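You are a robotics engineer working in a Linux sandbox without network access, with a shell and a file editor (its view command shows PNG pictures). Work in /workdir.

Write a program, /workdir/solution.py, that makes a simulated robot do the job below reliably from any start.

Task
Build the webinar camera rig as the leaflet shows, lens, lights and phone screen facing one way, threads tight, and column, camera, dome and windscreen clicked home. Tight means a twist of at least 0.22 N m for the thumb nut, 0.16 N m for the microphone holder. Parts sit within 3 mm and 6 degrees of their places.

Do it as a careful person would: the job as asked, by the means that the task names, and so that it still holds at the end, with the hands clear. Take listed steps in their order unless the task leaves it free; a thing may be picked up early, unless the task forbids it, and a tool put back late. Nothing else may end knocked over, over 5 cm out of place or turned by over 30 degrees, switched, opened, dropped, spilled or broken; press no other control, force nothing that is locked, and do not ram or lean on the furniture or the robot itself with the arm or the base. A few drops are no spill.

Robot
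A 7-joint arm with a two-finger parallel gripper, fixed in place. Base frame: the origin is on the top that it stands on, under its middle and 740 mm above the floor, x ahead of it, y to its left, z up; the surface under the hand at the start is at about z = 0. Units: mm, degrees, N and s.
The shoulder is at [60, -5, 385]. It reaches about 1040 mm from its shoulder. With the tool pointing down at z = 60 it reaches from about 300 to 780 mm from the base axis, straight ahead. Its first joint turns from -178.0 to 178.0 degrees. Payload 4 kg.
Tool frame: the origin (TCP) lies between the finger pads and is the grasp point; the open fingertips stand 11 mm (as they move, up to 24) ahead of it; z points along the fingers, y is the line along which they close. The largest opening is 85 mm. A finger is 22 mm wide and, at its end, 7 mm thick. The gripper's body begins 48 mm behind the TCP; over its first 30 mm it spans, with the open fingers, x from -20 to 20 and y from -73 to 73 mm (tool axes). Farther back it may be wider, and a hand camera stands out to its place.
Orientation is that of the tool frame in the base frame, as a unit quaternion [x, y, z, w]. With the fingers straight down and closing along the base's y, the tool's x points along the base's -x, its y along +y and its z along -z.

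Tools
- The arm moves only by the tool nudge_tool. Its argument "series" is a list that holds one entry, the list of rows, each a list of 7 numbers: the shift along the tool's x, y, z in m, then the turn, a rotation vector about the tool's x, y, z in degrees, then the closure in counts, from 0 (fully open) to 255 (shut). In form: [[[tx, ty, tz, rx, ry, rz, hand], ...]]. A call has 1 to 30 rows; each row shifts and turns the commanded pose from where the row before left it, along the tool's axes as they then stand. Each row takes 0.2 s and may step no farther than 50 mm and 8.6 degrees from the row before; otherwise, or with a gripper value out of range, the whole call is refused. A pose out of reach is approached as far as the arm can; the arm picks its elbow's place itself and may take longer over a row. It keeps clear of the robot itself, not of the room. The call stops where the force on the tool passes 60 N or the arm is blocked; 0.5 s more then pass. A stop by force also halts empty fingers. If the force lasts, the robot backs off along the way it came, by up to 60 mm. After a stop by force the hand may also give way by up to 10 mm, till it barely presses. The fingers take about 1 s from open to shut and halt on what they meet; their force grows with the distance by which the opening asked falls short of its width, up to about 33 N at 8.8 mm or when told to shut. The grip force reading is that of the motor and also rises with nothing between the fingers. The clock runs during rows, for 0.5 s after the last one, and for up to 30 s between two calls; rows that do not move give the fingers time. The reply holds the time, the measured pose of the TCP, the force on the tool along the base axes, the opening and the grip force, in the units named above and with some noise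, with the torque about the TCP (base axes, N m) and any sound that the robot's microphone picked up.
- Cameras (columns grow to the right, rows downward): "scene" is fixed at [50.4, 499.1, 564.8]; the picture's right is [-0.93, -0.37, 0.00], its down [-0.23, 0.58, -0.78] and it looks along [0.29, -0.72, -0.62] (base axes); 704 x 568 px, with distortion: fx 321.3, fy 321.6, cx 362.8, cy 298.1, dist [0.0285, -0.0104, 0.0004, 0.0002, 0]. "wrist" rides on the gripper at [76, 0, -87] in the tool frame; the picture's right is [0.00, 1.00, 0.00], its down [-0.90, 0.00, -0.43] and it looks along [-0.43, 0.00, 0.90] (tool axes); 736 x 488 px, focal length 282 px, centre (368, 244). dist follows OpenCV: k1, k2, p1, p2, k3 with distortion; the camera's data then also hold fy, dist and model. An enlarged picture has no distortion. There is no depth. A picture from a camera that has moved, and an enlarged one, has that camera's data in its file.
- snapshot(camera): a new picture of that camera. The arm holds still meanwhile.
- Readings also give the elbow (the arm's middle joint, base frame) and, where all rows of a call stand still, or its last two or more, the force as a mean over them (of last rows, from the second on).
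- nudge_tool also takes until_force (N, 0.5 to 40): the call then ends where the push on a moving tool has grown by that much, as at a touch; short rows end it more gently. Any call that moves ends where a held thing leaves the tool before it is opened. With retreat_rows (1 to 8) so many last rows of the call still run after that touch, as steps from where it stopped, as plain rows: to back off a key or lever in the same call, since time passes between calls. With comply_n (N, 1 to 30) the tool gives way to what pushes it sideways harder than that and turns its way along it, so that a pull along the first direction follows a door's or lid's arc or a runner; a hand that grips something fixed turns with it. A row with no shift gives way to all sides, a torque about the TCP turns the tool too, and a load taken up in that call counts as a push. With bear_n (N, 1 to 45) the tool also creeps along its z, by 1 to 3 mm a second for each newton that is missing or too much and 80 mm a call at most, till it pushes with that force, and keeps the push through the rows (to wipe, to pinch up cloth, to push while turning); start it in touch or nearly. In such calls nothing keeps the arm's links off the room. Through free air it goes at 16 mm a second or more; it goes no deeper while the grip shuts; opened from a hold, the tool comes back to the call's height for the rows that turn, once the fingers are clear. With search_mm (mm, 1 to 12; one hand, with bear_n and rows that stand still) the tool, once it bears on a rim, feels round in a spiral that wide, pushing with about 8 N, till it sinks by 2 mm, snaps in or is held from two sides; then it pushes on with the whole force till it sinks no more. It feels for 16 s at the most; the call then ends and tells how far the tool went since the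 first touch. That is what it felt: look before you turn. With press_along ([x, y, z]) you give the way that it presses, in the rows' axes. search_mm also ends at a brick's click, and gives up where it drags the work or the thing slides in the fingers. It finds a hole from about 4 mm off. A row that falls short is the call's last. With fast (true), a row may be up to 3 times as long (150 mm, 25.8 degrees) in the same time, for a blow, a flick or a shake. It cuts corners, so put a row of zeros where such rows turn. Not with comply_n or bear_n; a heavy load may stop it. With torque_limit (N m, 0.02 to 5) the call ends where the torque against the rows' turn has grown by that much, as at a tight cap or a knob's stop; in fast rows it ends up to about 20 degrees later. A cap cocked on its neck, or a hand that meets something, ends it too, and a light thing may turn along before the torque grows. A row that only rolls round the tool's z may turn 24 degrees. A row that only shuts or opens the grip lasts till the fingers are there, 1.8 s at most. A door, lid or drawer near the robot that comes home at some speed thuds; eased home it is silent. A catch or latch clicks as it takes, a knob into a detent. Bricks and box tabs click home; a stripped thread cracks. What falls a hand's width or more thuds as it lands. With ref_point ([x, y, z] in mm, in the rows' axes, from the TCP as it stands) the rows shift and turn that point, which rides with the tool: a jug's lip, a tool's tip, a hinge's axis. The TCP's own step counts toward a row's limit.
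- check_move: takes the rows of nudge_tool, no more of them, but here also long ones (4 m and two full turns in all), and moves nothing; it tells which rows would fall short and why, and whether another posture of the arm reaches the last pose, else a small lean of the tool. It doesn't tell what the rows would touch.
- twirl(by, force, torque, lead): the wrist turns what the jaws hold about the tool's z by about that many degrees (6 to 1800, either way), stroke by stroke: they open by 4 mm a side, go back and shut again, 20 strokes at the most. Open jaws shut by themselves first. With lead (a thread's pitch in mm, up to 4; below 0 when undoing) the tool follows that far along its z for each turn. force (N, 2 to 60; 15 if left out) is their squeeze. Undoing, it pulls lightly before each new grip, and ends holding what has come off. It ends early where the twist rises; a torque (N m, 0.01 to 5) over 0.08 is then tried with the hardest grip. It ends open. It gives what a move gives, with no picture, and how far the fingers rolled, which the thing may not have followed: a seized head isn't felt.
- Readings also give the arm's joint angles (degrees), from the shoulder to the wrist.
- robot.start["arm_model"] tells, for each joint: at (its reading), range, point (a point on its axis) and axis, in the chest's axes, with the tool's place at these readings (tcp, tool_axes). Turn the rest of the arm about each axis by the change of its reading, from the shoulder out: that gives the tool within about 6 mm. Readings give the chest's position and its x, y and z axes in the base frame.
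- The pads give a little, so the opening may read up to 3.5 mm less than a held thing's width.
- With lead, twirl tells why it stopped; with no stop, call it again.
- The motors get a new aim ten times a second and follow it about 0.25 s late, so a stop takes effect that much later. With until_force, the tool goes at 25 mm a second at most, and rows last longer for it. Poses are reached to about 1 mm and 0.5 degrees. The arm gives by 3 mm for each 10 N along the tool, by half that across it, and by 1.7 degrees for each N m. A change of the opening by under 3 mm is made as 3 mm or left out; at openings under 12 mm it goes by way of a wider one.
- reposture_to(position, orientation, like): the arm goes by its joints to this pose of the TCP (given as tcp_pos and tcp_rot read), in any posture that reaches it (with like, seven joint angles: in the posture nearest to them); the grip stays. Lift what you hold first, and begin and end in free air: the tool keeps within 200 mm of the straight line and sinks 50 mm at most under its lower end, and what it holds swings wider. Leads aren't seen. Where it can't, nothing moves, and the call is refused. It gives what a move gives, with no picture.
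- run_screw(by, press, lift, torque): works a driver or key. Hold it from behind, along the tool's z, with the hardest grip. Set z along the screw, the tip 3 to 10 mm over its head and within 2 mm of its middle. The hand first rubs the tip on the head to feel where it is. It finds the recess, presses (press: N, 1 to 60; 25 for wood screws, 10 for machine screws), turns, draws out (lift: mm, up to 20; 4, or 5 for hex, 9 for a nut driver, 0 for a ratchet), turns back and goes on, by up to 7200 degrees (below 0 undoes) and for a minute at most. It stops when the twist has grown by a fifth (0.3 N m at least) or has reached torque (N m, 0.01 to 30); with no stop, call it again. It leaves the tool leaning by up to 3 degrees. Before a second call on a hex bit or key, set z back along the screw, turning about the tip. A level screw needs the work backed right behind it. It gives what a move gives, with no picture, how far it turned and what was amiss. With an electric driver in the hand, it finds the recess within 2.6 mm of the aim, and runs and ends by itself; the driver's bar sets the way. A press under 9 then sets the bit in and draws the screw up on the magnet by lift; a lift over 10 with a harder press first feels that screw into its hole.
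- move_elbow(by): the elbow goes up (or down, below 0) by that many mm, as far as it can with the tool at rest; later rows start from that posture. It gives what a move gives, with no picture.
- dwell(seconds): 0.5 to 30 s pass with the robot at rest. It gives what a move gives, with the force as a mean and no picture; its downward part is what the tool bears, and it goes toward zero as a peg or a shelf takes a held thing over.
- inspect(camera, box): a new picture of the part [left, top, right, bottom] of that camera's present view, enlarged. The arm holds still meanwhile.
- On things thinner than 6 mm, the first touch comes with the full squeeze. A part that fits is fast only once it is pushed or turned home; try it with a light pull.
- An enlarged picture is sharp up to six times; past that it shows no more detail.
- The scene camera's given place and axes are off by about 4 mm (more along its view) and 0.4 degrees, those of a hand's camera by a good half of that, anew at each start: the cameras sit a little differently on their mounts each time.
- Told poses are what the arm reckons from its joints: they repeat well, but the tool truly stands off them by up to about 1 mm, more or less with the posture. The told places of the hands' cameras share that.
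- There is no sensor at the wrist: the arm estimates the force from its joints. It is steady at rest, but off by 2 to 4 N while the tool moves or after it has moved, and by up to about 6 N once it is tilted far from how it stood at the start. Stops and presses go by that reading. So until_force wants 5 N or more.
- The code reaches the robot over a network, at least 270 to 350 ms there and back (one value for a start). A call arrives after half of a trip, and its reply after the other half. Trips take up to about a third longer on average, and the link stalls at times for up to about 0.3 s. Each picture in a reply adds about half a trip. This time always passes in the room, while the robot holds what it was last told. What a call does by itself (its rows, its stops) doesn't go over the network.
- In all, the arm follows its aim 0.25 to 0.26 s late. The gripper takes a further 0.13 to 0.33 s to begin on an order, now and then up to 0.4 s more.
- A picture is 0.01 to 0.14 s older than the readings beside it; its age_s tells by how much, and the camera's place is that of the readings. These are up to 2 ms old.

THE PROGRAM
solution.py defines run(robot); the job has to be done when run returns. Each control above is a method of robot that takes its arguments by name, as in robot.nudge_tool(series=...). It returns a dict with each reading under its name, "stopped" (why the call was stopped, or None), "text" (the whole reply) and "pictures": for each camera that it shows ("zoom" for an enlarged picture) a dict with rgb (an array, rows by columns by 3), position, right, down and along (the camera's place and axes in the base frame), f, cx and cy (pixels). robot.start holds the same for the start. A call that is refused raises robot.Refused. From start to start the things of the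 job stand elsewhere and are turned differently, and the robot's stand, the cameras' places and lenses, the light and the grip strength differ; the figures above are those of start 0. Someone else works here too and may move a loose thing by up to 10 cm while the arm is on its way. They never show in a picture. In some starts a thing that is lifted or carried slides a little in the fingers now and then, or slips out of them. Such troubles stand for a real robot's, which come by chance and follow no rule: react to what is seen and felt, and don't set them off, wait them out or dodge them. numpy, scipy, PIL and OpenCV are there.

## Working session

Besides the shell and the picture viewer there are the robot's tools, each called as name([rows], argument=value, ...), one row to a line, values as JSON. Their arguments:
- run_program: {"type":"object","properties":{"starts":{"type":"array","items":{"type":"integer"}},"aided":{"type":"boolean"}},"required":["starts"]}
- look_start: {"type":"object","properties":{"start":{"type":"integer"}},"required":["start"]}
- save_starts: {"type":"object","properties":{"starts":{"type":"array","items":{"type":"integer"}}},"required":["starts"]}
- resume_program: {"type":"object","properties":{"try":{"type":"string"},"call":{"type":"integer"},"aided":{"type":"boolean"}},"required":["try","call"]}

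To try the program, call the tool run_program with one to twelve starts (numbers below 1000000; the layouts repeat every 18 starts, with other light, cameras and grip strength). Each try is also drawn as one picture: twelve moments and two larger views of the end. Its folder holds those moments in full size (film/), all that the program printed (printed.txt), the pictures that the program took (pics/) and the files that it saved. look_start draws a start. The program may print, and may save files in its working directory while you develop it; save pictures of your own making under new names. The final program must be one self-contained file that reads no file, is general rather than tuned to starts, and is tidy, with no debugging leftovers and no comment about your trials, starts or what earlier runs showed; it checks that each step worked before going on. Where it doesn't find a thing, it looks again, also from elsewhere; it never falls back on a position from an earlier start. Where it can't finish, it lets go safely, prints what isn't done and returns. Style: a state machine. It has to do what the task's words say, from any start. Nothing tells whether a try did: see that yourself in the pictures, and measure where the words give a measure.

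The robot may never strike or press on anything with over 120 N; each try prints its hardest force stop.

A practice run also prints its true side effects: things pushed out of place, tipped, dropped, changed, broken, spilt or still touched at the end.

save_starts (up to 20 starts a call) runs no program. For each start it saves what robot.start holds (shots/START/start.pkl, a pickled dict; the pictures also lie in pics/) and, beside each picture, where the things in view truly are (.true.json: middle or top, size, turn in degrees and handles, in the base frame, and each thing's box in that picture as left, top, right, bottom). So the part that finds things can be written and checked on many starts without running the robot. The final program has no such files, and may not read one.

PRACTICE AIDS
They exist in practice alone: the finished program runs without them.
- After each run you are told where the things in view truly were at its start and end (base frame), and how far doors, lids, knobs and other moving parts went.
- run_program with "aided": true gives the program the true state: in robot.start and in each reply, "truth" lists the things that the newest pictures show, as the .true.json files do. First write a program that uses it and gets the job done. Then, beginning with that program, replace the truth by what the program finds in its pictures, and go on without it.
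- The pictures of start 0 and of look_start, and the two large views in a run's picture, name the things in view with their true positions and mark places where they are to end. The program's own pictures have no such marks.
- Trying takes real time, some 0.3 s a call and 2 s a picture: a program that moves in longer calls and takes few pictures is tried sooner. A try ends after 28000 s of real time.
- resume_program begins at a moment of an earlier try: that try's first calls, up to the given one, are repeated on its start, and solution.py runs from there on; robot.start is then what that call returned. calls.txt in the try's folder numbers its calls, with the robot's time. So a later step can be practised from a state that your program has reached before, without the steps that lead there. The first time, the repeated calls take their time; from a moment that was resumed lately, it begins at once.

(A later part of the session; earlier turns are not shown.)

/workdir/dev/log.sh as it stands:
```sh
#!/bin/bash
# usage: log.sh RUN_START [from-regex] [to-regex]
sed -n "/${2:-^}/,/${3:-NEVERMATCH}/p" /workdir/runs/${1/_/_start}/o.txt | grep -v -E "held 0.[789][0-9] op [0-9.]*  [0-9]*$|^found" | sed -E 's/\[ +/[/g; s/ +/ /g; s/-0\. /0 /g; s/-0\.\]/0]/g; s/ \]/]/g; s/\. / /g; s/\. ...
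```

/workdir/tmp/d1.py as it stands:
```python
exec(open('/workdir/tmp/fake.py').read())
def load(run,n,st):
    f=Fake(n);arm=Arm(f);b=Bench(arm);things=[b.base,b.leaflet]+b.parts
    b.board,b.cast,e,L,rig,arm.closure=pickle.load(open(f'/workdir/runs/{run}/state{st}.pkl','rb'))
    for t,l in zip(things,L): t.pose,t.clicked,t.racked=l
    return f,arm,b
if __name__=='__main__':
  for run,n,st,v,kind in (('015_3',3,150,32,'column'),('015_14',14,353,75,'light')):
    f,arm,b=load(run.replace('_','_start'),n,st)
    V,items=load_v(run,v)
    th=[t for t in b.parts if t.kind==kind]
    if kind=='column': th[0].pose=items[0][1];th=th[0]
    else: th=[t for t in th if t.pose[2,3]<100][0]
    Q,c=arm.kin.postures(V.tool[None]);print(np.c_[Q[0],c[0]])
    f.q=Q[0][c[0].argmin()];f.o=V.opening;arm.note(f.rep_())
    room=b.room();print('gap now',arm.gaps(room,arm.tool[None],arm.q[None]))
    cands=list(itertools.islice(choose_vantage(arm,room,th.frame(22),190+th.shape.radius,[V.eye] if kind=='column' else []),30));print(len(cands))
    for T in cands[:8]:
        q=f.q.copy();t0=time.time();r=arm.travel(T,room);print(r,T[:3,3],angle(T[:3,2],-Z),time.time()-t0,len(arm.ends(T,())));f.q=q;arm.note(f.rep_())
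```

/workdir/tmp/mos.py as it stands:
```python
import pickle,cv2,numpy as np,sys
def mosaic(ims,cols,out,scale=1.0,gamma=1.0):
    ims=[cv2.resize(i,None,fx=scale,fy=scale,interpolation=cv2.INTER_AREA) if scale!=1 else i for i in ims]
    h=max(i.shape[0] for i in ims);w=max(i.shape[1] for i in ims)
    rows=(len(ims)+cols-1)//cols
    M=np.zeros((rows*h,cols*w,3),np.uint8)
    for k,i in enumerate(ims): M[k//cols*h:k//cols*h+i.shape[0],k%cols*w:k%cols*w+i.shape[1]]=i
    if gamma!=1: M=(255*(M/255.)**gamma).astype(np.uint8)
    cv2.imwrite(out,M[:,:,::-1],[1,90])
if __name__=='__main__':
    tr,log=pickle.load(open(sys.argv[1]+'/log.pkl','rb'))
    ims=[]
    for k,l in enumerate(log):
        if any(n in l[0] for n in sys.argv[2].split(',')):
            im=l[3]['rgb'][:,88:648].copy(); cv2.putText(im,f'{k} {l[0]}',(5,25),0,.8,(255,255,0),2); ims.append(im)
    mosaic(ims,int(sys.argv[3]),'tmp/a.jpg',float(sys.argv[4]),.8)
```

```bash
cd /workdir && cat src/i_motion.py
```

```text
# ------------------------------------------------------------------ motion

class Trouble(Exception):
    """A step didn't go as it should."""


class NoWay(Trouble):
    """The arm finds no way from where it is."""


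class Refusal(Trouble):
    """The robot refused a call."""


WIDE_WAY, NARROW_WAY = 15.0, 7.0  # the gap that a way should keep, and that it must


def densify(waypoints, mm=25.0, degrees=7.0):
    path = []
    for A, B in zip(waypoints, waypoints[1:]):
        count = int(max(np.linalg.norm(B[:3, 3] - A[:3, 3]) / mm, turn_between(A, B) / degrees)) + 1
        path.extend(blend(A, B, np.arange(1, count + 1) / count))


def closure_for(opening):
    return int(np.clip(round(255 * (1 - opening / FULL_OPENING)), 0, 255))


class Arm:
    """The robot's controls, in poses of the base frame."""

    def __init__(self, robot):
        self.robot, self.kin, self.mount = robot, Kinematics(robot.start), Mount()
        self.closure, self.load, self.sounds = 0, None, set()
        self.entered = self.wary = False
        self.note(robot.start)
        self.home = self.tool

    def note(self, reply):
        self.reply = reply
        self.tool = pose(Rotation.from_quat(reply["tcp_rot"]).as_matrix(), reply["tcp_pos"])
        self.q = np.array(reply["joint angles"], float)
        self.opening, self.force = reply["opening"], np.array(reply["ft_force"], float)
        return reply

    def call(self, control, **arguments):
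        try:
            reply = getattr(self.robot, control)(**arguments)
        except self.robot.Refused as refusal:
            raise Refusal(f"{control} was refused: {refusal}") from None
        self.sounds.update(re.findall(r"\w+", " ".join(re.findall(r"heard: (.*)", reply["text"]))))
        if "tcp_pos" in reply:
            self.note(reply)
        if self.load and "left the tool" in (reply.get("stopped") or ""):
            raise Trouble("the part has left the fingers")
        return reply

    def glide(self, path, **options):
        """Moves through the poses, one row each; ends early at a stop."""
        rows, before = [], self.tool
        for T in path:
            step = inverse(before) @ T
            rows.append([*(step[:3, 3] / 1000).tolist(),
                         *Rotation.from_matrix(step[:3, :3]).as_rotvec(degrees=True).tolist(), self.closure])
            before = T
        for first in range(0, len(rows), 30):
            if self.call("nudge_tool", series=[rows[first:first + 30]], **options)["stopped"]:
                break
        return self.reply

    def straight(self, *goals, mm=25.0, **options):
        return self.glide(densify([self.tool, *goals], mm), **options)

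    def settle(self, goal, mm=0.3, degrees=0.35, tries=3):
        for _ in range(tries):
            if np.linalg.norm(goal[:3, 3] - self.tool[:3, 3]) < mm and turn_between(goal, self.tool) < degrees:
                break
            self.straight(goal)

    def pause(self):
        self.glide([self.tool] * 5)

    def grip(self, opening):
        self.closure = closure_for(opening)
        return self.glide([self.tool])

    def enter(self, tool):
        """Goes the last stretch to a pose among things, feeling its way at the end."""
        self.entered = True
        self.straight(tool @ shift(z=-22))
        self.straight(tool, until_force=9)

    def leave(self):
        self.straight(self.tool @ BACK, mm=15)
        self.entered = False

    def twirl(self, torque):
        """Screws down what is between the fingers; gives the reason why that stopped, if any."""
        stop = self.call("twirl", by=1800, force=20, torque=torque, lead=THREAD_PITCH)["stopped"]
        self.closure = closure_for(self.opening)
        return stop or ""

    def bear(self, newtons, rows=8, **options):
        """Presses straight down."""
        return self.glide([self.tool] * rows, bear_n=newtons, press_along=(-self.tool[2, :3]).tolist(), **options)

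    def ease_off(self):
        """Takes the load off the tool, so that it doesn't spring forward when it lets go."""
        load = self.force[2]
        if load > 3:
            self.straight(moved(self.tool, 0.25 * (load - 2) * Z))

    def gaps(self, room, tools, postures=None):
        """How far the hand, its load and, if its postures are given, the arm stay from everything."""
        boxes = hand_boxes(round(self.opening), round(self.opening))
        gaps = room.hand_gaps(tools, boxes)
        for k, tool in enumerate(tools):
            gaps[k] = min(gaps[k], room.hand_gap(tool, boxes))
            if postures is not None:
                gaps[k] = min(gaps[k], room.arm_gap(self.kin.forward(postures[k])[1]))
            if self.load:
                shape, T = self.load[0], tool @ self.load[1]
                gaps[k] = min(gaps[k], room.thing_gap(shape, T), room.room_gap(apply(T, shape.cloud[::3])))
        return gaps

    def width(self, room, tools, postures):
        """The least gap on a path, but for its ends, where it is enough that the gap widens."""
        def narrowest():
            steps = np.linalg.norm(np.diff(tools[:, :2, 3], axis=0), axis=1) + 2 * turn_between(tools[1:], tools[:-1])
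            way = np.r_[0, np.cumsum(steps)]
            needed = np.minimum(min(gaps[0], 3) - 1 + 0.12 * way, min(gaps[-1], 3) - 1 + 0.12 * (way[-1] - way))
            return gaps[gaps < needed].min(initial=WIDE_WAY)

        gaps = self.gaps(room, tools, postures)
        tight = np.flatnonzero(gaps[1:] + gaps[:-1] < 27)
        if len(tight) and narrowest() > NARROW_WAY:
            finer = np.concatenate([blend(tools[k], tools[k + 1], (0.25, 0.5, 0.75)) for k in tight])
            places = np.repeat(tight + 1, 3)
            tools, gaps = np.insert(tools, places, finer, 0), np.insert(gaps, places, self.gaps(room, finer))
        return narrowest()

    def gate(self, tool, room):
        """The pose, drawn back along the fingers as far as it takes for the way up to be free."""
        for back in (0, 40, 80, 120):
            gaps = self.gaps(room, pose(None, np.arange(0, 230, 15)[:, None] * Z) @ tool @ shift(z=-back))
            if gaps.min() > min(gaps[0] - 2, 12):
                return tool @ shift(z=-back) if back else tool
        return tool

    def raised(self, tool, height, righting):
        """The pose, lifted to a height, turned downward by some degrees and drawn in as far as the arm's reach asks."""
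        down = swing(tool[:3, 2], -Z) * min(1, righting / (angle(tool[:3, 2], -Z) + 1e-6))
        T = moved(turned_about(tool, tool[:3, 3], down), max(0, height - tool[2, 3]) * Z)
        wrist = T[:3, 3] - self.kin.hand * T[:3, 2] - self.kin.shoulder
        reach = max(self.kin.upper + self.kin.fore - 15, np.linalg.norm(wrist - T[:3, 3] + tool[:3, 3]))
        excess = np.linalg.norm(wrist[:2]) - np.sqrt(max(reach ** 2 - wrist[2] ** 2, 1))
        return moved(T, -max(excess, 0) * unit(wrist * (1, 1, 0)))

    def crossing(self, start, end, q_end):
        """A straight way between two poses on which the tool turns as it would going by the joints."""
        count = int(max(np.abs(q_end - self.q).max() / 7, np.linalg.norm(end[:3, 3] - start[:3, 3]) / 40)) + 1
        shares = np.linspace(0, 1, count + 1)
        path = np.array([self.kin.forward(self.q + s * (q_end - self.q))[0] for s in shares])
        path[:, :3, :3] = blend(np.eye(4), end @ inverse(path[-1]), shares)[:, :3, :3] @ path[:, :3, :3]
        path[:, :3, 3] = start[:3, 3] + shares[:, None] * (end[:3, 3] - start[:3, 3])
        return list(path[1:])

    def ends(self, goal, then):
        """Postures at the goal from which the path `then` can be followed, the handiest first."""
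        postures, costs = (a[0] for a in self.kin.postures(goal[None]))
        costs = costs + np.abs(postures - self.q).max(1) / 150
        found = []
        for k in np.argsort(costs)[:np.isfinite(costs).sum()]:
            path = self.kin.follow(postures[k], [goal, *then])
            if path is not None:
                found.append(path[0])
            if len(found) == 3:
                break
        return found

    def ways(self, goal, room, then, floor, ends):
        """Ways to a pose, the simpler and lower first: the tool's poses, the postures, how to go, and to which end."""
        gates = [(self.gate(self.tool, room), self.gate(goal, room))]
        if gates[0][0] is not self.tool or gates[0][1] is not goal:
            gates.append((self.tool, goal))
        lowest = max(min(self.tool[2, 3], goal[2, 3]), floor)
        heights = [lowest] + [h for h in range(70, 480, 40) if h > lowest + 15]
        tilt = max(angle(T[:3, 2], -Z) for T in (self.tool, goal))
        rightings = [degrees for degrees in (0, 30, 70) if degrees < tilt + 15]
        for by, righting, end, (first, last), height in itertools.product(
                (self.way_by_rows, self.way_by_joints), rightings, range(len(ends)), gates, heights):
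            up = [self.tool, first, self.raised(first, height, righting)]
            down = [self.raised(last, height, righting), last, goal]
            if way := by(up, down, ends[end], then):
                yield *way, end

    def travel(self, goal, room, then=(), floor=0):
        """Goes to a pose, in a posture that also serves the path `then`: by the first wide way, else by the widest."""
        ends = self.ends(goal, then)
        while True:
            widest, go, taken = NARROW_WAY, None, None
            for tools, postures, going, end in self.ways(goal, room, then, floor, ends):
                width = self.width(room, tools, postures)
                if width > widest + (go is not None):
                    widest, go, taken = width, going, end
                if widest > WIDE_WAY - 1:
                    break
            if go is None:
                return False
            if go():
                break
            del ends[taken]
        self.wary = bool(self.reply["stopped"]) or np.linalg.norm(goal[:3, 3] - self.tool[:3, 3]) > 6
        if self.wary:
            raise Trouble(f"the arm fell short on its way ({self.reply['stopped']})")
        return True

    def withdraw(self, room):
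        """Goes back to where the arm began, high over everything."""
        for _ in range(3):
            if self.travel(self.home, room, floor=OVER_ALL_PARTS):
                break
            self.straight(self.raised(self.tool @ shift(z=-15), self.tool[2, 3] + 40, 15), until_force=8)

    def caution(self):
        """After a knock the next way is gone by feel."""
        return {"until_force": 14} if self.wary else {}

    def way_by_rows(self, up, down, q_end, then):
        path = densify([*up, *self.crossing(up[-1], down[0], q_end), *down[1:]])
        path = np.concatenate([up[:1], path])
        postures = self.kin.follow(self.q, [*path, *then])
        if postures is None or np.abs(postures[:, 2]).max() > max(abs(self.q[2]), abs(q_end[2])) + 35:
            return None
        bend = np.abs(postures[:, 5])
        if bend.min() < min(10, bend[0] - 1, bend[-1] - 1):
            return None

        def go():
            rows = thinned(path, 35, 7) if self.load else thinned(path, 48, 8.4)
            return self.glide([*rows, down[-1], down[-1]], **self.caution())

        return path, postures, go

    def way_by_joints(self, up, down, q_end, then):
        out, into = (np.concatenate([stretch[:1], densify(stretch)]) for stretch in (up, down))
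        rising, falling = self.kin.follow(self.q, out), self.kin.follow(q_end, into[::-1])
        if rising is None or falling is None:
            return None
        between = np.linspace(rising[-1], falling[-1], int(np.abs(falling[-1] - rising[-1]).max() / 4) + 2)
        tools = np.array([self.kin.forward(q)[0] for q in between])
        if tools[:, 2, 3].min() < min(up[-1][2, 3], down[0][2, 3]) - 40:
            return None

        def go():
            if np.allclose(up[-1], self.tool) or not self.straight(*up[1:], mm=35, **self.caution())["stopped"]:
                if not self.reposture([*tools[:-1], down[0]], between):
                    return False
            return self.reply["stopped"] or self.straight(*down[1:], down[-1], down[-1], mm=35, **self.caution())

        return np.concatenate([out, tools, into]), np.concatenate([rising, between, falling[::-1]]), go

    def reposture(self, tools, postures):
        """Goes along a way by the joints, in stages if the robot won't go it at once; tells whether it would."""
        try:
            self.call("reposture_to", position=tools[-1][:3, 3].tolist(), like=postures[-1].tolist(),
                      orientation=Rotation.from_matrix(tools[-1][:3, :3]).as_quat().tolist())
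        except Refusal:
            half = len(tools) // 2
            return half > 4 and self.reposture(tools[:half + 1], postures[:half + 1]) and (
                self.reply["stopped"] or self.reposture(tools[half:], postures[half:]))
        return True

    def view_from(self, tool):
        """A view without a picture, to tell what the hand camera would see."""
        eye = tool @ EYE
        blank = dict(self.robot.start["pictures"]["wrist"], position=eye[:3, 3], right=eye[:3, 0], down=eye[:3, 1],
                     along=eye[:3, 2])
        return View(blank, tool, self.opening, self.mount)

    def photograph(self, points=None, tiles=1):
        """A picture; if points are given an enlarged one of these, joined from up to so many tiles."""
        if points is None:
            return View(self.call("snapshot", camera="wrist")["pictures"]["wrist"], self.tool, self.opening, self.mount)
        whole = self.view_from(self.tool)
        pixels = np.clip(whole.project(points)[0], 0, whole.size)
        low, high = pixels.min(0), pixels.max(0)
        grids = [np.array(g) for g in itertools.product((1, 2, 3), repeat=2) if g[0] * g[1] <= tiles]
        zooms = [min(6.0, *(whole.size * (0.92 * g + 0.08) / np.maximum(high - low, 1))) for g in grids]
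        best = int(np.argmax([zoom - 0.05 * g.prod() for zoom, g in zip(zooms, grids)]))
        grid, size = grids[best], np.minimum(np.ceil(whole.size / zooms[best]), whole.size)
        extent = np.minimum(size * (0.92 * grid + 0.08), whole.size)
        corner = np.clip((low + high - extent) / 2, 0, whole.size - extent)
        pictures = []
        for cell in itertools.product(*map(range, grid)):
            at = np.floor(corner + (extent - size) * cell / np.maximum(grid - 1, 1))
            reply = self.call("inspect", camera="wrist", box=[int(v) for v in (*at, *(at + size))])
            pictures.append(reply["pictures"]["zoom"])
        return View(joined(pictures), self.tool, self.opening, self.mount)


def thinned(path, mm, degrees):
    """The path after its first pose, in rows that are as long as is allowed."""
    steps = np.maximum(np.linalg.norm(np.diff(path[:, :3, 3], axis=0), axis=1) / mm,
                       turn_between(path[1:], path[:-1]) / degrees)
    way = np.r_[0, np.cumsum(steps + 1e-6)]
    rows = []
    for mark in np.linspace(0, way[-1], int(way[-1]) + 2)[1:]:
        k = min(np.searchsorted(way, mark), len(way) - 1)
        rows.append(blend(path[k - 1], path[k], [(mark - way[k - 1]) / (way[k] - way[k - 1])])[0])
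    return rows


def joined(pictures):
    """One picture from overlapping tiles, their exposures evened out."""
    if len(pictures) == 1:
        return pictures[0]
    centres = np.array([(p["cx"], p["cy"]) for p in pictures])
    height, width = pictures[0]["rgb"].shape[:2]
    size = tuple(int(v) for v in np.ptp(centres, axis=0) + (width, height))
    feather = np.minimum.outer(*(np.minimum(np.arange(n), np.arange(n)[::-1]) + 0.01 for n in (height, width)))
    total, weights = np.zeros((size[1], size[0], 3), np.float32), np.zeros(size[::-1], np.float32)
    for picture, centre in zip(pictures, centres):
        place = np.column_stack([np.eye(2), centres.max(0) - centre])
        tile = cv2.warpAffine(picture["rgb"].astype(np.float32), place, size, borderMode=cv2.BORDER_REPLICATE)
        weight = cv2.warpAffine(feather.astype(np.float32), place, size)
        both = (weight > 1) & (weights > 1)
        if both.any():
            tile *= np.median((total[both] / weights[both, None] + 1) / (tile[both] + 1), axis=0)
        total += tile * weight[..., None]
        weights += weight
    rgb = np.clip(total / np.maximum(weights, 1e-6)[..., None], 0, 255)
    return dict(pictures[0], rgb=rgb, cx=centres[:, 0].max(), cy=centres[:, 1].max())


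def downward_tools(arm, room, point):
    """Tool poses that point straight down at a point, the handiest first."""
    tools = pose(None, point) @ turn(Z, np.arange(0, 360, 15)) @ turn(Y, 180)
    postures, costs = arm.kin.postures(tools)
    costs = np.min(costs + np.abs(postures - arm.q).max(2) / 150, 1)
    boxes = hand_boxes(round(arm.opening), round(arm.opening), sweep=STAND_OFF)
    gaps = np.array([room.hand_gap(tool, boxes, 10) for tool in tools])
    costs += 8 * np.square(1 - gaps / 10)
    return tools[np.argsort(costs)[:min(np.isfinite(costs).sum(), 6)]]


def choose_vantage(arm, room, points, distance, earlier=(), steepest=50):
    """Tool poses from which the hand camera sees the points, and from another side than before."""
    target, rays = points.mean(0), sphere_points(260)
    rays = rays[angle(rays, -Z) < steepest]
    aim = unit(np.array([0, -0.3, 1]))
    eyes = np.array([turned_about(pose(None, target), target, swing(aim, ray)) for ray in rays])
    eyes = (eyes[:, None] @ turn(aim, np.arange(0, 360, 20)) @ pose(None, -distance * aim)).reshape(-1, 4, 4)
    tools = eyes @ inverse(EYE)
    postures, costs = arm.kin.postures(tools)
    costs = costs + np.abs(postures - arm.q).max(2) / 90 + turn_between(tools, arm.tool)[:, None] / 120
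    sight = unit(eyes[:, :3, 3] - target)
    cost = costs.min(1) + np.square(angle(sight, Z) / (45 if earlier else 22))
    cost += np.square(angle(tools[:, :3, 2], -Z) / 70)
    for eye in earlier:
        cost += 8 * np.square(np.maximum(1 - angle(sight, eye - target) / 48, 0))
    blank = arm.view_from(inverse(EYE))
    pixels = blank.project(apply(inverse(eyes), (points[:, None] + points).reshape(-1, 3) / 2))[0]
    cost += 25 * (1 - np.mean(blank.in_frame(pixels) * sample(blank.free, pixels), 1))
    for k in np.argsort(cost)[:min(np.isfinite(cost).sum(), 200)]:
        clear_from = min(np.linalg.norm(points - target, axis=1).max() + 25, 0.9 * distance)
        line = target + np.linspace(clear_from, distance, 16)[:, None] * sight[k]
        if np.linalg.norm(room.near(line, 25)[::4, None] - line, axis=2).min(initial=99) < 16:
            continue
        if arm.gaps(room, tools[k:k + 1], postures[k, [costs[k].argmin()]])[0] >= 18:
            yield tools[k]
```

```bash
cd /workdir && ls runs/027_start66 | head -20; sed -n 300,345p runs/027_start66/calls.txt | cut -c1-330; cat dev/trace.py
```

```text
calls.txt
film
film.png
o.txt
pics
printed.txt
solution.py
state134.pkl
state193.pkl
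state216.pkl
state265.pkl
state28.pkl
state299.pkl
state403.pkl
state453.pkl
state71.pkl
survey.pkl
v001.pkl
v001_exam_holder.jpg
v002.pkl
300 793.5 s nudge_tool
301 793.8 s inspect
302 796.5 s nudge_tool
303 796.9 s inspect
304 798.0 s snapshot
305 829.8 s nudge_tool
306 838.0 s reposture_to
307 838.4 s snapshot
308 869.5 s nudge_tool
309 871.1 s nudge_tool
310 871.5 s inspect
311 873.8 s nudge_tool
312 876.9 s nudge_tool
313 878.5 s nudge_tool
314 880.1 s nudge_tool
315 883.0 s nudge_tool
316 883.3 s inspect
317 886.0 s nudge_tool
318 886.4 s inspect
319 887.5 s snapshot
320 919.2 s nudge_tool
321 925.1 s nudge_tool
322 925.4 s snapshot
323 956.6 s nudge_tool
324 959.1 s nudge_tool
325 959.4 s snapshot
326 990.5 s nudge_tool
327 993.1 s nudge_tool
328 993.4 s snapshot
329 1024.6 s nudge_tool
330 1026.8 s nudge_tool
331 1027.1 s snapshot
332 1058.2 s nudge_tool
333 1060.2 s nudge_tool
334 1060.5 s snapshot
335 1091.7 s nudge_tool
336 1093.3 s nudge_tool
337 1093.7 s inspect
338 1096.1 s nudge_tool
339 1099.4 s nudge_tool
340 1101.0 s nudge_tool
341 1102.7 s nudge_tool
342 1105.5 s nudge_tool
343 1105.8 s snapshot
344 1115.1 s nudge_tool
345 1115.4 s inspect


# ---- practice-only tracing
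import pickle,time,os,json,resource
np.set_printoptions(precision=1,suppress=True,linewidth=200)
_log=open('o.txt','w');_n=[0,0]
def P(*x): _log.write(' '.join(f'{v:.2f}' if isinstance(v,(float,np.floating)) else str(v) for v in x)+'\n');_log.flush()
_print=print
def print(*x):
    import sys,traceback
    P('!!',*x);_print(*x)
    if sys.exception() and not isinstance(sys.exception(),Trouble): P(traceback.format_exc());_print('BUG')
def _d(A,B):
    "B relative to A in world axes"
    return f"{(B-A)[:3,3]}{Rotation.from_matrix(B[:3,:3]@A[:3,:3].T).as_rotvec(degrees=True)}"
def _ov(name,view,items):
    k=2 if view.size.max()<500 else 1
    im=(255*(view.rgb/255.)**.7).astype(np.uint8).copy()
    for sh,T in items:
        idx=edges_in_view(sh,T,view,[i for i in items if i[1] is not T],most=3000)
        for u in view.project(apply(T,sh.edge[idx]))[0]: cv2.circle(im,(int(u[0]*16),int(u[1]*16)),16,(0,255,0),-1,cv2.LINE_AA,4)
    _n[1]+=1;cv2.imwrite(f'v{_n[1]:03d}_{name}.jpg',im[:,:,::-1],[1,88])
    c=view.told;pickle.dump((dict(rgb=cv2.imencode('.jpg',view.rgb,[1,97])[1],position=c[:3,3],right=c[:3,0],down=c[:3,1],along=c[:3,2],f=view.f,cx=view.centre[0]+.5,cy=view.centre[1]+.5),view.tool,view.opening,view.mount.error,[([k for k in SHAPES if SHAPES[k] is s][0],T) for s,T in items]),open(f'v{_n[1]:03d}.pkl','wb'))
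    return _n[1]
def _h(rep):
    s=_S[0]
    return f"h={s.height()+rep['tcp_pos'][2]-s.arm.tool[2,3]:.1f}" if s.held is not None else f"z={rep['tcp_pos'][2]}"
_S=[None]
class Spy:
    def __init__(s,r): s.r=r;s.start=r.start;s.Refused=r.Refused
    def __getattr__(s,name):
        def f(**k):
            if time.time()-_t0>_LIMIT: raise TimeoutError
            try: rep=getattr(s.r,name)(**k);_n[0]+=1
            except s.Refused as e: P('   REFUSED',name,str(e)[:200],_S[0].arm.q,np.array(k.get('like',0)));raise
            if name not in('inspect','snapshot'):
                o={a:b for a,b in k.items() if a not in('series','position','orientation','like','press_along')}
                extra=[l for l in rep['text'].split('\n') if l.strip() and l.split(':')[0].strip(' 0123456789') not in _KEYS]
                if extra or rep['stopped'] or 'bear_n' in o or name=='twirl':
                    st=(rep['stopped'] or '').replace('the force on the tool changed by as much as was asked; the commanded pose now lies on the row\'s line, as far along as the tool got','TOUCH').replace('; the commanded pose is now the measured one','').replace('it sank and bears again, or is held from two sides','SANK').replace('stopped in ','')
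                    P(f"   #{_n[0]} {name[:6]}{list(o.values()) if name!='twirl' else ''} t={rep['time_s']:.0f} {_h(rep)} F={rep['ft_force']}",st,' | '.join(extra).replace('the tool went since the first touch','went')[:250])
            return rep
        return f
_KEYS={"joints allow a turn about the tool's z of",'stopped','stopped in row','time_s','tcp_pos','tcp_rot','ft_force','torque','opening','gripper_force','joint angles','elbow','chest position','chest axes','mean force'}
def _wrap(cls,name,after):
    old=getattr(cls,name)
    def f(s,*a,**k):
        pre=dict(s.__dict__);pre['poses']={id(x):x.pose for x in a if isinstance(x,Thing)};pre['support']=s.seat() if cls is Builder and s.step else None
        r=None
        try: r=old(s,*a,**k);return r
        finally:
            try: after(s,pre,r,*a)
            except Exception as e: P('trace error',name,repr(e))
    f.__name__=name;setattr(cls,name,f)
def _m(b,t,views=None):
    views=views or t.views
    return agreement(t.shape,t.pose,views,b.standing(t)) if t.pose is not None and views else 0.
def _brd(b,t): return f"{apply(inverse(b.board),t.middle).round()} tilt {angle(t.pose[:3,2],Z):.0f}" if t.pose is not None else 'LOST'
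_wrap(Bench,'identify',lambda b,p,r,seen:P('found',[t.kind for t in b.parts if t.pose is None]))
def _pk(v):
    c=v.told;return (dict(rgb=cv2.imencode('.jpg',v.rgb,[1,97])[1],position=c[:3,3],right=c[:3,0],down=c[:3,1],along=c[:3,2],f=v.f,cx=v.centre[0]+.5,cy=v.centre[1]+.5),v.tool)
_wrap(Bench,'take_stock',lambda b,p,r,seen,wide:pickle.dump(({z:[_pk(v) for v in vs] for z,vs in seen.items()},[_pk(v) for v in wide],p['board']),open('survey.pkl','wb')))
def _ex(b,p,r,t):
    P('  examine',t.kind,_m(b,t),_brd(b,t),_d(p['poses'][id(t)],t.pose) if t.pose is not None else '',[_ov('exam_'+t.kind,v,[(t.shape,t.pose)]) for v in t.views])
_wrap(Bench,'examine',_ex)
_wrap(Bench,'confirm',lambda b,p,r,t,v:P('  confirm',r,_m(b,t,[v]),_d(p['poses'][id(t)],t.pose),_ov('conf_'+t.kind,v,[(t.shape,t.pose)])))
_wrap(Bench,'follow_leaflet',lambda b,p,r:_lf.append(b.leaflet.pose) or len(_lf)>1 and _lf[-2] is not _lf[-1] and P('  LEAFLET moved',_d(*_lf[-2:])));_lf=[]
_wrap(Bench,'look_for',lambda b,p,r,t:P('  look_for',t.kind,_brd(b,t)))
def _pl(s,p,r):
    m=s.move
    if m: P('  plan','final' if m.final else 'haul' if m.askew else 'rest',m.cost,f"tilt {angle((m.start@m.grasp)[:3,2],-Z):.0f}>{angle((m.end@m.grasp)[:3,2],-Z):.0f} w {m.width:.1f} slack {m.slack} at {m.grasp[:3,3]}",'' if m.final else apply(inverse(s.bench.board),m.end[:3,3]),'cpu',round(time.process_time()))
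_wrap(Builder,'plan',_pl)
_fit=fit_held;_last=[None,0]
def fit_held(shape,T,e,*a):
    r=_fit(shape,T,e,*a);_last[:]=e.view,agreement(shape,r[0],[e.view],a[2]),r[1];return r
def _sh(s,p,r,view=None):
    if s.held is not None:
        items=[(s.part.shape,_last[0].tool@s.held)]+([(t.shape,s.drift@t.pose) for t in s.rig.values()] if view else [])
        c=s.part.shape.middle;A,B=p['held']@shift(*c),s.held@shift(*c)
        P('  held'+' SLID'*_last[2],_last[1],'op',s.arm.opening,_d(A,B) if np.linalg.norm((A-B)[:3,3])>.7 or turn_between(A,B)>1.2 else '',_ov('held_'+s.part.kind,_last[0],items))
_wrap(Builder,'see_held',_sh)
_wrap(Builder,'align',lambda s,p,r:r and P('  aligned: seat moved',(s.drift@s.seat()-s.seat())[:3,3],'off',_d(s.destination(),s.in_hand())))
_wrap(Builder,'insert',lambda s,p,r:r and P('  inserted' if r.__name__=='push_home' else '  NOT IN',_d(s.destination(),s.in_hand()),s.arm.sounds or ''))
def _las(b,p,r,t,seat,depth):
    P('  seat',r,_m(b,t,t.views if r else _pics[-3:]),_d(seat,t.pose),[_ov('seat_'+t.kind,v,[(t.shape,t.pose)]) for v in (t.views if r else _pics[-3:])])
_wrap(Bench,'look_at_seat',_las)
_photo=Arm.photograph;_pics=[]
def _ph(s,*a,**k):
    _pics[:]=_pics[-3:]+[_photo(s,*a,**k)];return _pics[-1]
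Arm.photograph=_ph
def _save(s,p,r):
    P('==',('clear ' if s.clearing else '')+(s.step.name if s.step else 'end'),'call',_n[0],'base',_d(s.bench.board@BASE_ON_BOARD,s.bench.base.pose),'t',s.arm.reply['time_s'],'cpu',round(time.process_time()),'real',round(time.time()-_t0),'MB',resource.getrusage(0).ru_maxrss//1024)
    b=s.bench;things=[b.base,b.leaflet]+b.parts
    pickle.dump((b.board,b.cast,s.arm.mount.error,[(t.pose,t.clicked,t.racked) for t in things],{k:things.index(t) for k,t in s.rig.items()},s.arm.closure),open(f'state{_n[0]}.pkl','wb'))
_wrap(Builder,'choose',_save)
_fin=Builder.finish
def finish(s):
    if s.step is None and len(s.rig)>1:
        b=s.bench;pts=apply(b.base.pose,CORNERS*(150,70,100)+(0,0,115));views=[]
        for _ in range(3): views.append(b.go_and_look(b.room(),pts,420,views,tiles=4))
        D=b.track(s.rig.values(),views[0],pts.mean(0))
        for n,t in s.rig.items():
            o=b.standing(t);T=refine(t.shape,t.pose,views,(3,2,1,.7),leeway(1.5,3),blockers=o)
            P('  review',n,agreement(t.shape,T,views,o),len(matches(t.shape,T,views,o)),_d(t.pose,T))
        P([_ov('review_all',v,[(t.shape,t.pose) for t in s.rig.values()]) for v in views])
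    return _fin(s)
Builder.finish=finish
_t0=time.time();_LIMIT=6000
def run(robot):
    s=Builder(Spy(robot));state=s.survey;_S[0]=s
    if robot.start['time_s']>1:
        b=s.bench;things=[b.base,b.leaflet]+b.parts;path=open('/workdir/dev/resume.txt').read().strip()
        b.board,b.cast,e,L,rig,s.arm.closure=pickle.load(open(path,'rb'));s.arm.mount.set(e);_n[0]=int(path.split('state')[-1][:-4])
        for t,l in zip(things,L): t.pose,t.clicked,t.racked=l
        s.rig={k:things[i] for k,i in rig.items()};state=s.choose
        st0=pickle.load(open('/workdir/shots/0/start.pkl','rb'));robot.start.setdefault('pictures',{}).setdefault('wrist',st0['pictures']['wrist'])
    try: s.run(state)
    except Exception:
        import traceback;P(traceback.format_exc());_print('CRASH')
```

```bash
cd /workdir && W=200 dev/log.sh 027_66 "== right light" | sed 's/hardest press of base trunk or arm so far: 79 N//' | head -110
```

```text
== right light call 453 base [0 0 0][0 0 0] t 1350.90 cpu 628 real 2394
 #454 [] t=1357 z=161.2 F=[0.1 -2.1 1.3]  
 #456 [] t=1359 z=177.8 F=[0.6 -0.8 1.2]  
 examine light 0.75 [308 21 19] tilt 91 [0.8 0 -0.7][0.3 -0.5 0.2] [91 92]
 plan rest 3.15 tilt 1>0 w 56.0 slack 7.0 at [18.8 15.1 45] [-104.4 -77.7 20.1] cpu 634
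 #459 [] t=1367 z=177.8 F=[-0.3 -1.1 0.7]  
 #460 [] t=1372 z=88.8 F=[-0.1 -0.6 0.6]  
 confirm False 0.28 [0 0 0][0 0 0] 93
!! right light: the part has moved
 #462 [] t=1375 z=173.1 F=[0.0 -0.8 -0.1]  
 #464 [] t=1378 z=146.6 F=[0.6 0.0 -0.7]  
 #466 [] t=1386 z=160.7 F=[0.4 -1.1 -1.0]  
 examine light 0.74 [336 32 20] tilt 89 [-10.5 27.5 0.2][-1.4 0.3 -1] [94 95 96]
 plan rest 3.52 tilt 1>0 w 56.0 slack 7.0 at [22 12 45] [-104.4 -77.7 20.1] cpu 642
 #469 [] t=1393 z=160.5 F=[0.6 -1.2 -1.2]  
 #470 [] t=1400 z=87.5 F=[0.3 -1.0 1.9]  
 confirm True 0.79 [-0.2 0.2 0.4][0.4 0.3 -0.1] 97
 #472 [] t=1401 z=53.4 F=[0.7 -1.3 0.6]  
 #473 [9] t=1403 z=31.4 F=[0.7 0.2 1.5]  
 #474 [] t=1405 z=32.2 F=[0.4 0.1 1.6]  
 #475 [14] t=1407 h=29.7 F=[0.1 -1.3 -0.6]  
 held SLID 0.86 op 55.90 [-0.4 0 0.8][0.4 2.5 -0.1] 98
 #477 [] t=1413 h=16.6 F=[0.6 -0.7 -0.4]  
 #479 [] t=1415 h=12.4 F=[0.4 -0.2 1.1]  
 #480 [] t=1416 h=12.4 F=[0.5 -0.5 1.0]  
 #481 [] t=1417 h=10.7 F=[0.8 -0.8 -0.5]  
 #482 [5] t=1419 h=0.8 F=[0.7 -0.6 1.2] row 7: TOUCH  
 #483 [] t=1421 z=32.8 F=[1.0 -0.3 1.1]  
 #484 [] t=1422 z=87.6 F=[0.1 -0.9 -0.2]  
 #485 [] t=1424 z=173.3 F=[0.4 -1.1 0.6]  
 #487 [] t=1428 z=158.7 F=[0.0 -2.2 0.5]  
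 examine light 0.80 [-136 -97 20] tilt 89 [0.7 0.1 -0.9][-0.6 -0.6 0.1] [100 101]
 plan final 3.28 tilt 44>45 w 74.0 slack 7.0 at [0 11 41.9] cpu 646
 #490 [] t=1433 z=158.7 F=[0.0 -2.0 0.6]  
 #491 [] t=1440 z=70.5 F=[-0.3 -2.8 0.5]  
 confirm True 0.79 [0.1 -0.1 0.2][0.4 0.1 0] 102
 #493 [] t=1442 z=46.2 F=[-0.2 -0.9 1.3]  
 #494 [9] t=1443 z=31.4 F=[0.6 -1.0 1.5]  
 #495 [] t=1445 z=31.7 F=[1.0 -1.0 1.7]  
 #496 [14] t=1448 h=-90.9 F=[0.6 -1.6 0.8]  
 #498 [] t=1458 h=61.3 F=[1.2 -0.1 -1.9]  
 #499 [] t=1459 h=30.7 F=[1.2 0.0 -1.9]  
 held SLID 0.80 op 74.00 [-3.3 0.4 2.1][-1.2 -11.3 -0.9] 104
 aligned: seat moved [0.5 0.1 0] off [10.9 1.4 32.3][0.7 -11.3 1.4]
 #502 [] t=1462 h=33.2 F=[0.6 0.7 -2.0]  
 #505 [] t=1465 h=20.1 F=[0.8 -1.1 -0.9]  
 #506 [] t=1466 h=19.4 F=[0.5 -1.4 -0.6]  
 #507 [] t=1467 h=20.2 F=[1.2 -1.3 -0.6]  
 aligned: seat moved [0.7 0.2 0] off [-0.4 0.4 20.3][-0.2 -0.3 0.1]
 #508 [7] t=1468 h=18.4 F=[0.6 -0.9 1.0] row 4: TOUCH  
 #509 [9] t=1471 h=18.1 F=[0.0 -1.2 9.2]  
 #510 [9 3.5] t=1488 h=17.9 F=[1.8 1.0 6.2] went: [2.1 -1.5 -0.4] |  
 #511 [10] t=1489 h=18.1 F=[2.4 0.0 6.3]  
 #513 [15] t=1491 h=20.7 F=[0.2 -1.0 -1.9]  
 NOT IN [0.7 -1.1 20.6][-0.1 0.2 -0.2] 
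 held SLID 0.83 op 74.00 [0.4 -0.2 1.3][-0.5 12.7 -0.6] 107
 aligned: seat moved [0.3 0.4 -0.1] off [-6.6 -1.5 20.3][0.1 12.8 0.5]
 #516 [] t=1494 h=27.0 F=[1.1 -0.2 -2.3]  
 held SLID 0.86 op 74.00 [-0.3 0.1 0.8][0.5 0.2 0.2] 108
 #519 [] t=1496 h=19.5 F=[1.1 0.2 -2.0]  
 #520 [] t=1498 h=20.8 F=[0.9 0.4 -2.0]  
 #521 [] t=1498 h=19.6 F=[0.8 1.0 -2.1]  
 held 0.79 op 74.00 [0 0.1 -2.1][0.3 -12.8 0.5] 109
 aligned: seat moved [-0.2 0.6 -0.2] off [6.6 0.1 22.1][0 -12.9 -0.5]
 #524 [] t=1502 h=34.8 F=[0.5 -0.1 -1.7]  
 held SLID 0.84 op 74.00 [0.6 -0.2 2][-0.4 15.9 -0.6] 110
 aligned: seat moved [0.5 0.5 -0.1] off [-9.7 0.1 29.7][-0.1 16.1 0.9]
 #527 [] t=1505 h=26.4 F=[1.1 0.2 -2.7]  
 held 0.79 op 74.00 [-0.6 0.2 -2][0.5 -15.9 0.6] 111
 aligned: seat moved [0.2 0.3 0] off [9 -0.1 32.7][-0.3 -16 -0.9]
 #530 [] t=1508 h=36.2 F=[1.0 0.3 -1.6]  
 held SLID 0.83 op 74.00 [0 -0.2 2.3][-0.4 12.9 -0.4] 112
 aligned: seat moved [0.5 0.2 -0.1] off [-7 -0.6 29.6][0 13 0.8]
 #533 [] t=1511 h=27.4 F=[0.3 0.5 -2.2]  
 held 0.79 op 74.00 [0.1 0.2 -2.3][0.3 -12.9 0.4] 113
 aligned: seat moved [0.6 0.2 0] off [6.1 0.4 32.5][0 -12.8 -0.7]
 held SLID 0.86 op 74.00 [-0.1 -0.2 2.3][-0.2 13.6 -0.2] 114
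 #537 [] t=1522 h=28.4 F=[0.4 -1.7 2.0]  
 #538 [] t=1523 h=17.9 F=[-0.5 -1.3 1.1]  
 held 0.78 op 74.00 [0.1 0.2 -2.3][-0.2 -14 0.1] 115
!! Not done: right light left diffuser right diffuser cradle microphone phone windscreen
 #540 [5] t=1526 h=-7.8 F=[0.5 -1.4 2.3] row 6: TOUCH  
 #541 [] t=1528 z=36.7 F=[0.5 -1.1 1.1]  
 #542 [] t=1530 z=78.5 F=[0.5 -1.0 0.3]  
 #543 [] t=1534 z=270.6 F=[-0.1 0.1 1.1]  
```

```bash
cd /workdir && ls runs/027_start66/pics | head -5; ls runs/027_start66/film; ls shots | tr '\n' ' '; ls tmp/*.py | tr '\n' ' '; cat tmp/p6.py; cat dev/show.py
```

```text
000_scene.json
000_scene.png
000_wrist.json
000_wrist.png
003_zoom.json
00_0s.png
01_29s.png
02_92s.png
03_245s.png
04_338s.png
05_462s.png
06_744s.png
07_925s.png
08_1106s.png
09_1267s.png
10_1389s.png
11_1534s.png
0 1 10 11 12 13 14 15 16 17 2 3 4 5 6 7 8 9 tmp/c1.py tmp/c5.py tmp/c6.py tmp/c7.py tmp/d1.py tmp/d2.py tmp/d3.py tmp/e1.py tmp/e2.py tmp/e3.py tmp/e4.py tmp/e5.py tmp/e6.py tmp/e7.py tmp/e8.py tmp/f1.py tmp/f2.py tmp/f3.py tmp/f4.py tmp/f5.py tmp/f6.py tmp/f7.py tmp/fake.py tmp/g.py tmp/h0.py tmp/h1.py tmp/h2.py tmp/h3.py tmp/h4.py tmp/k.py tmp/k2.py tmp/l1.py tmp/l2.py tmp/m1.py tmp/m2.py tmp/m3.py tmp/mem.py tmp/mos.py tmp/p1.py tmp/p2.py tmp/p3.py tmp/p4.py tmp/p5.py tmp/p6.py tmp/pl.py tmp/rect.py tmp/s1.py tmp/s2.py tmp/s3.py tmp/s4.py tmp/s5.py tmp/tc.py tmp/tr.py tmp/v1.py tmp/v2.py tmp/v3.py tmp/v4.py tmp/w1.py tmp/w2.py tmp/x1.py tmp/x10.py tmp/x2.py tmp/x3.py tmp/x4.py tmp/x5.py tmp/x6.py tmp/x7.py tmp/x8.py tmp/x9.py tmp/z1.py __name__='x';exec(open('/workdir/tmp/d1.py').read())
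run,state,vn=sys.argv[1],int(sys.argv[2]),int(sys.argv[3])
f,arm,b=load(run.replace('_','_start'),4,state)
V,items=load_v(run,vn)
part=min([t for t in b.parts if t.kind=='light'],key=lambda t:t.pose[2,3]);part.pose=items[0][1]
step=STEPS[8];seat=[t for t in b.parts if t.kind=='crossbar'][0].pose@step.place
for _ in range(5):
    t0=time.time();m=Planner(arm,b,part,step,seat,[]).onward()
    print(m.final,round(m.cost,1),f"tilt {angle((m.start@m.grasp)[:3,2],-Z):.0f}>{angle((m.end@m.grasp)[:3,2],-Z):.0f} w {m.width:.1f}",apply(inverse(b.board),m.end[:3,3]).round(),m.end[2,:3].round(),(b.board[:3,:3].T@m.end[:3,2]).round(1),round(time.time()-t0))
    if m.final: break
    part.pose=m.end
import sys,glob,cv2;sys.path.insert(0,'/workdir/tmp')
from mos import mosaic
# usage: show.py RUN n n n ... [-wWIDTH] [-cCOLS]
W=480;C=4;ims=[];run=None
for a in sys.argv[1:]:
    if a[:2]=='-w':W=int(a[2:]);continue
    if a[:2]=='-c':C=int(a[2:]);continue
    if '_' in a: run=glob.glob(f'/workdir/runs/{a.replace("_","_start")}')[0];continue
    for f in glob.glob(f'{run}/v{int(a):03d}_*.jpg'):
        im=cv2.imread(f)[:,:,::-1];s=min(W/im.shape[1],W*.75/im.shape[0]);im=cv2.resize(im,None,fx=s,fy=s,interpolation=cv2.INTER_AREA).copy();cv2.putText(im,f.split('/')[-1][1:-4],(3,14),0,.5,(255,255,0));ims.append(im)
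mosaic(ims,min(C,len(ims)),'/workdir/tmp/a.jpg')
```

```bash
cd /workdir && python3 dev/show.py 027_66 103 104 105 106 107 108 109 110 -c4 -w460
```

```text
(no output)
```

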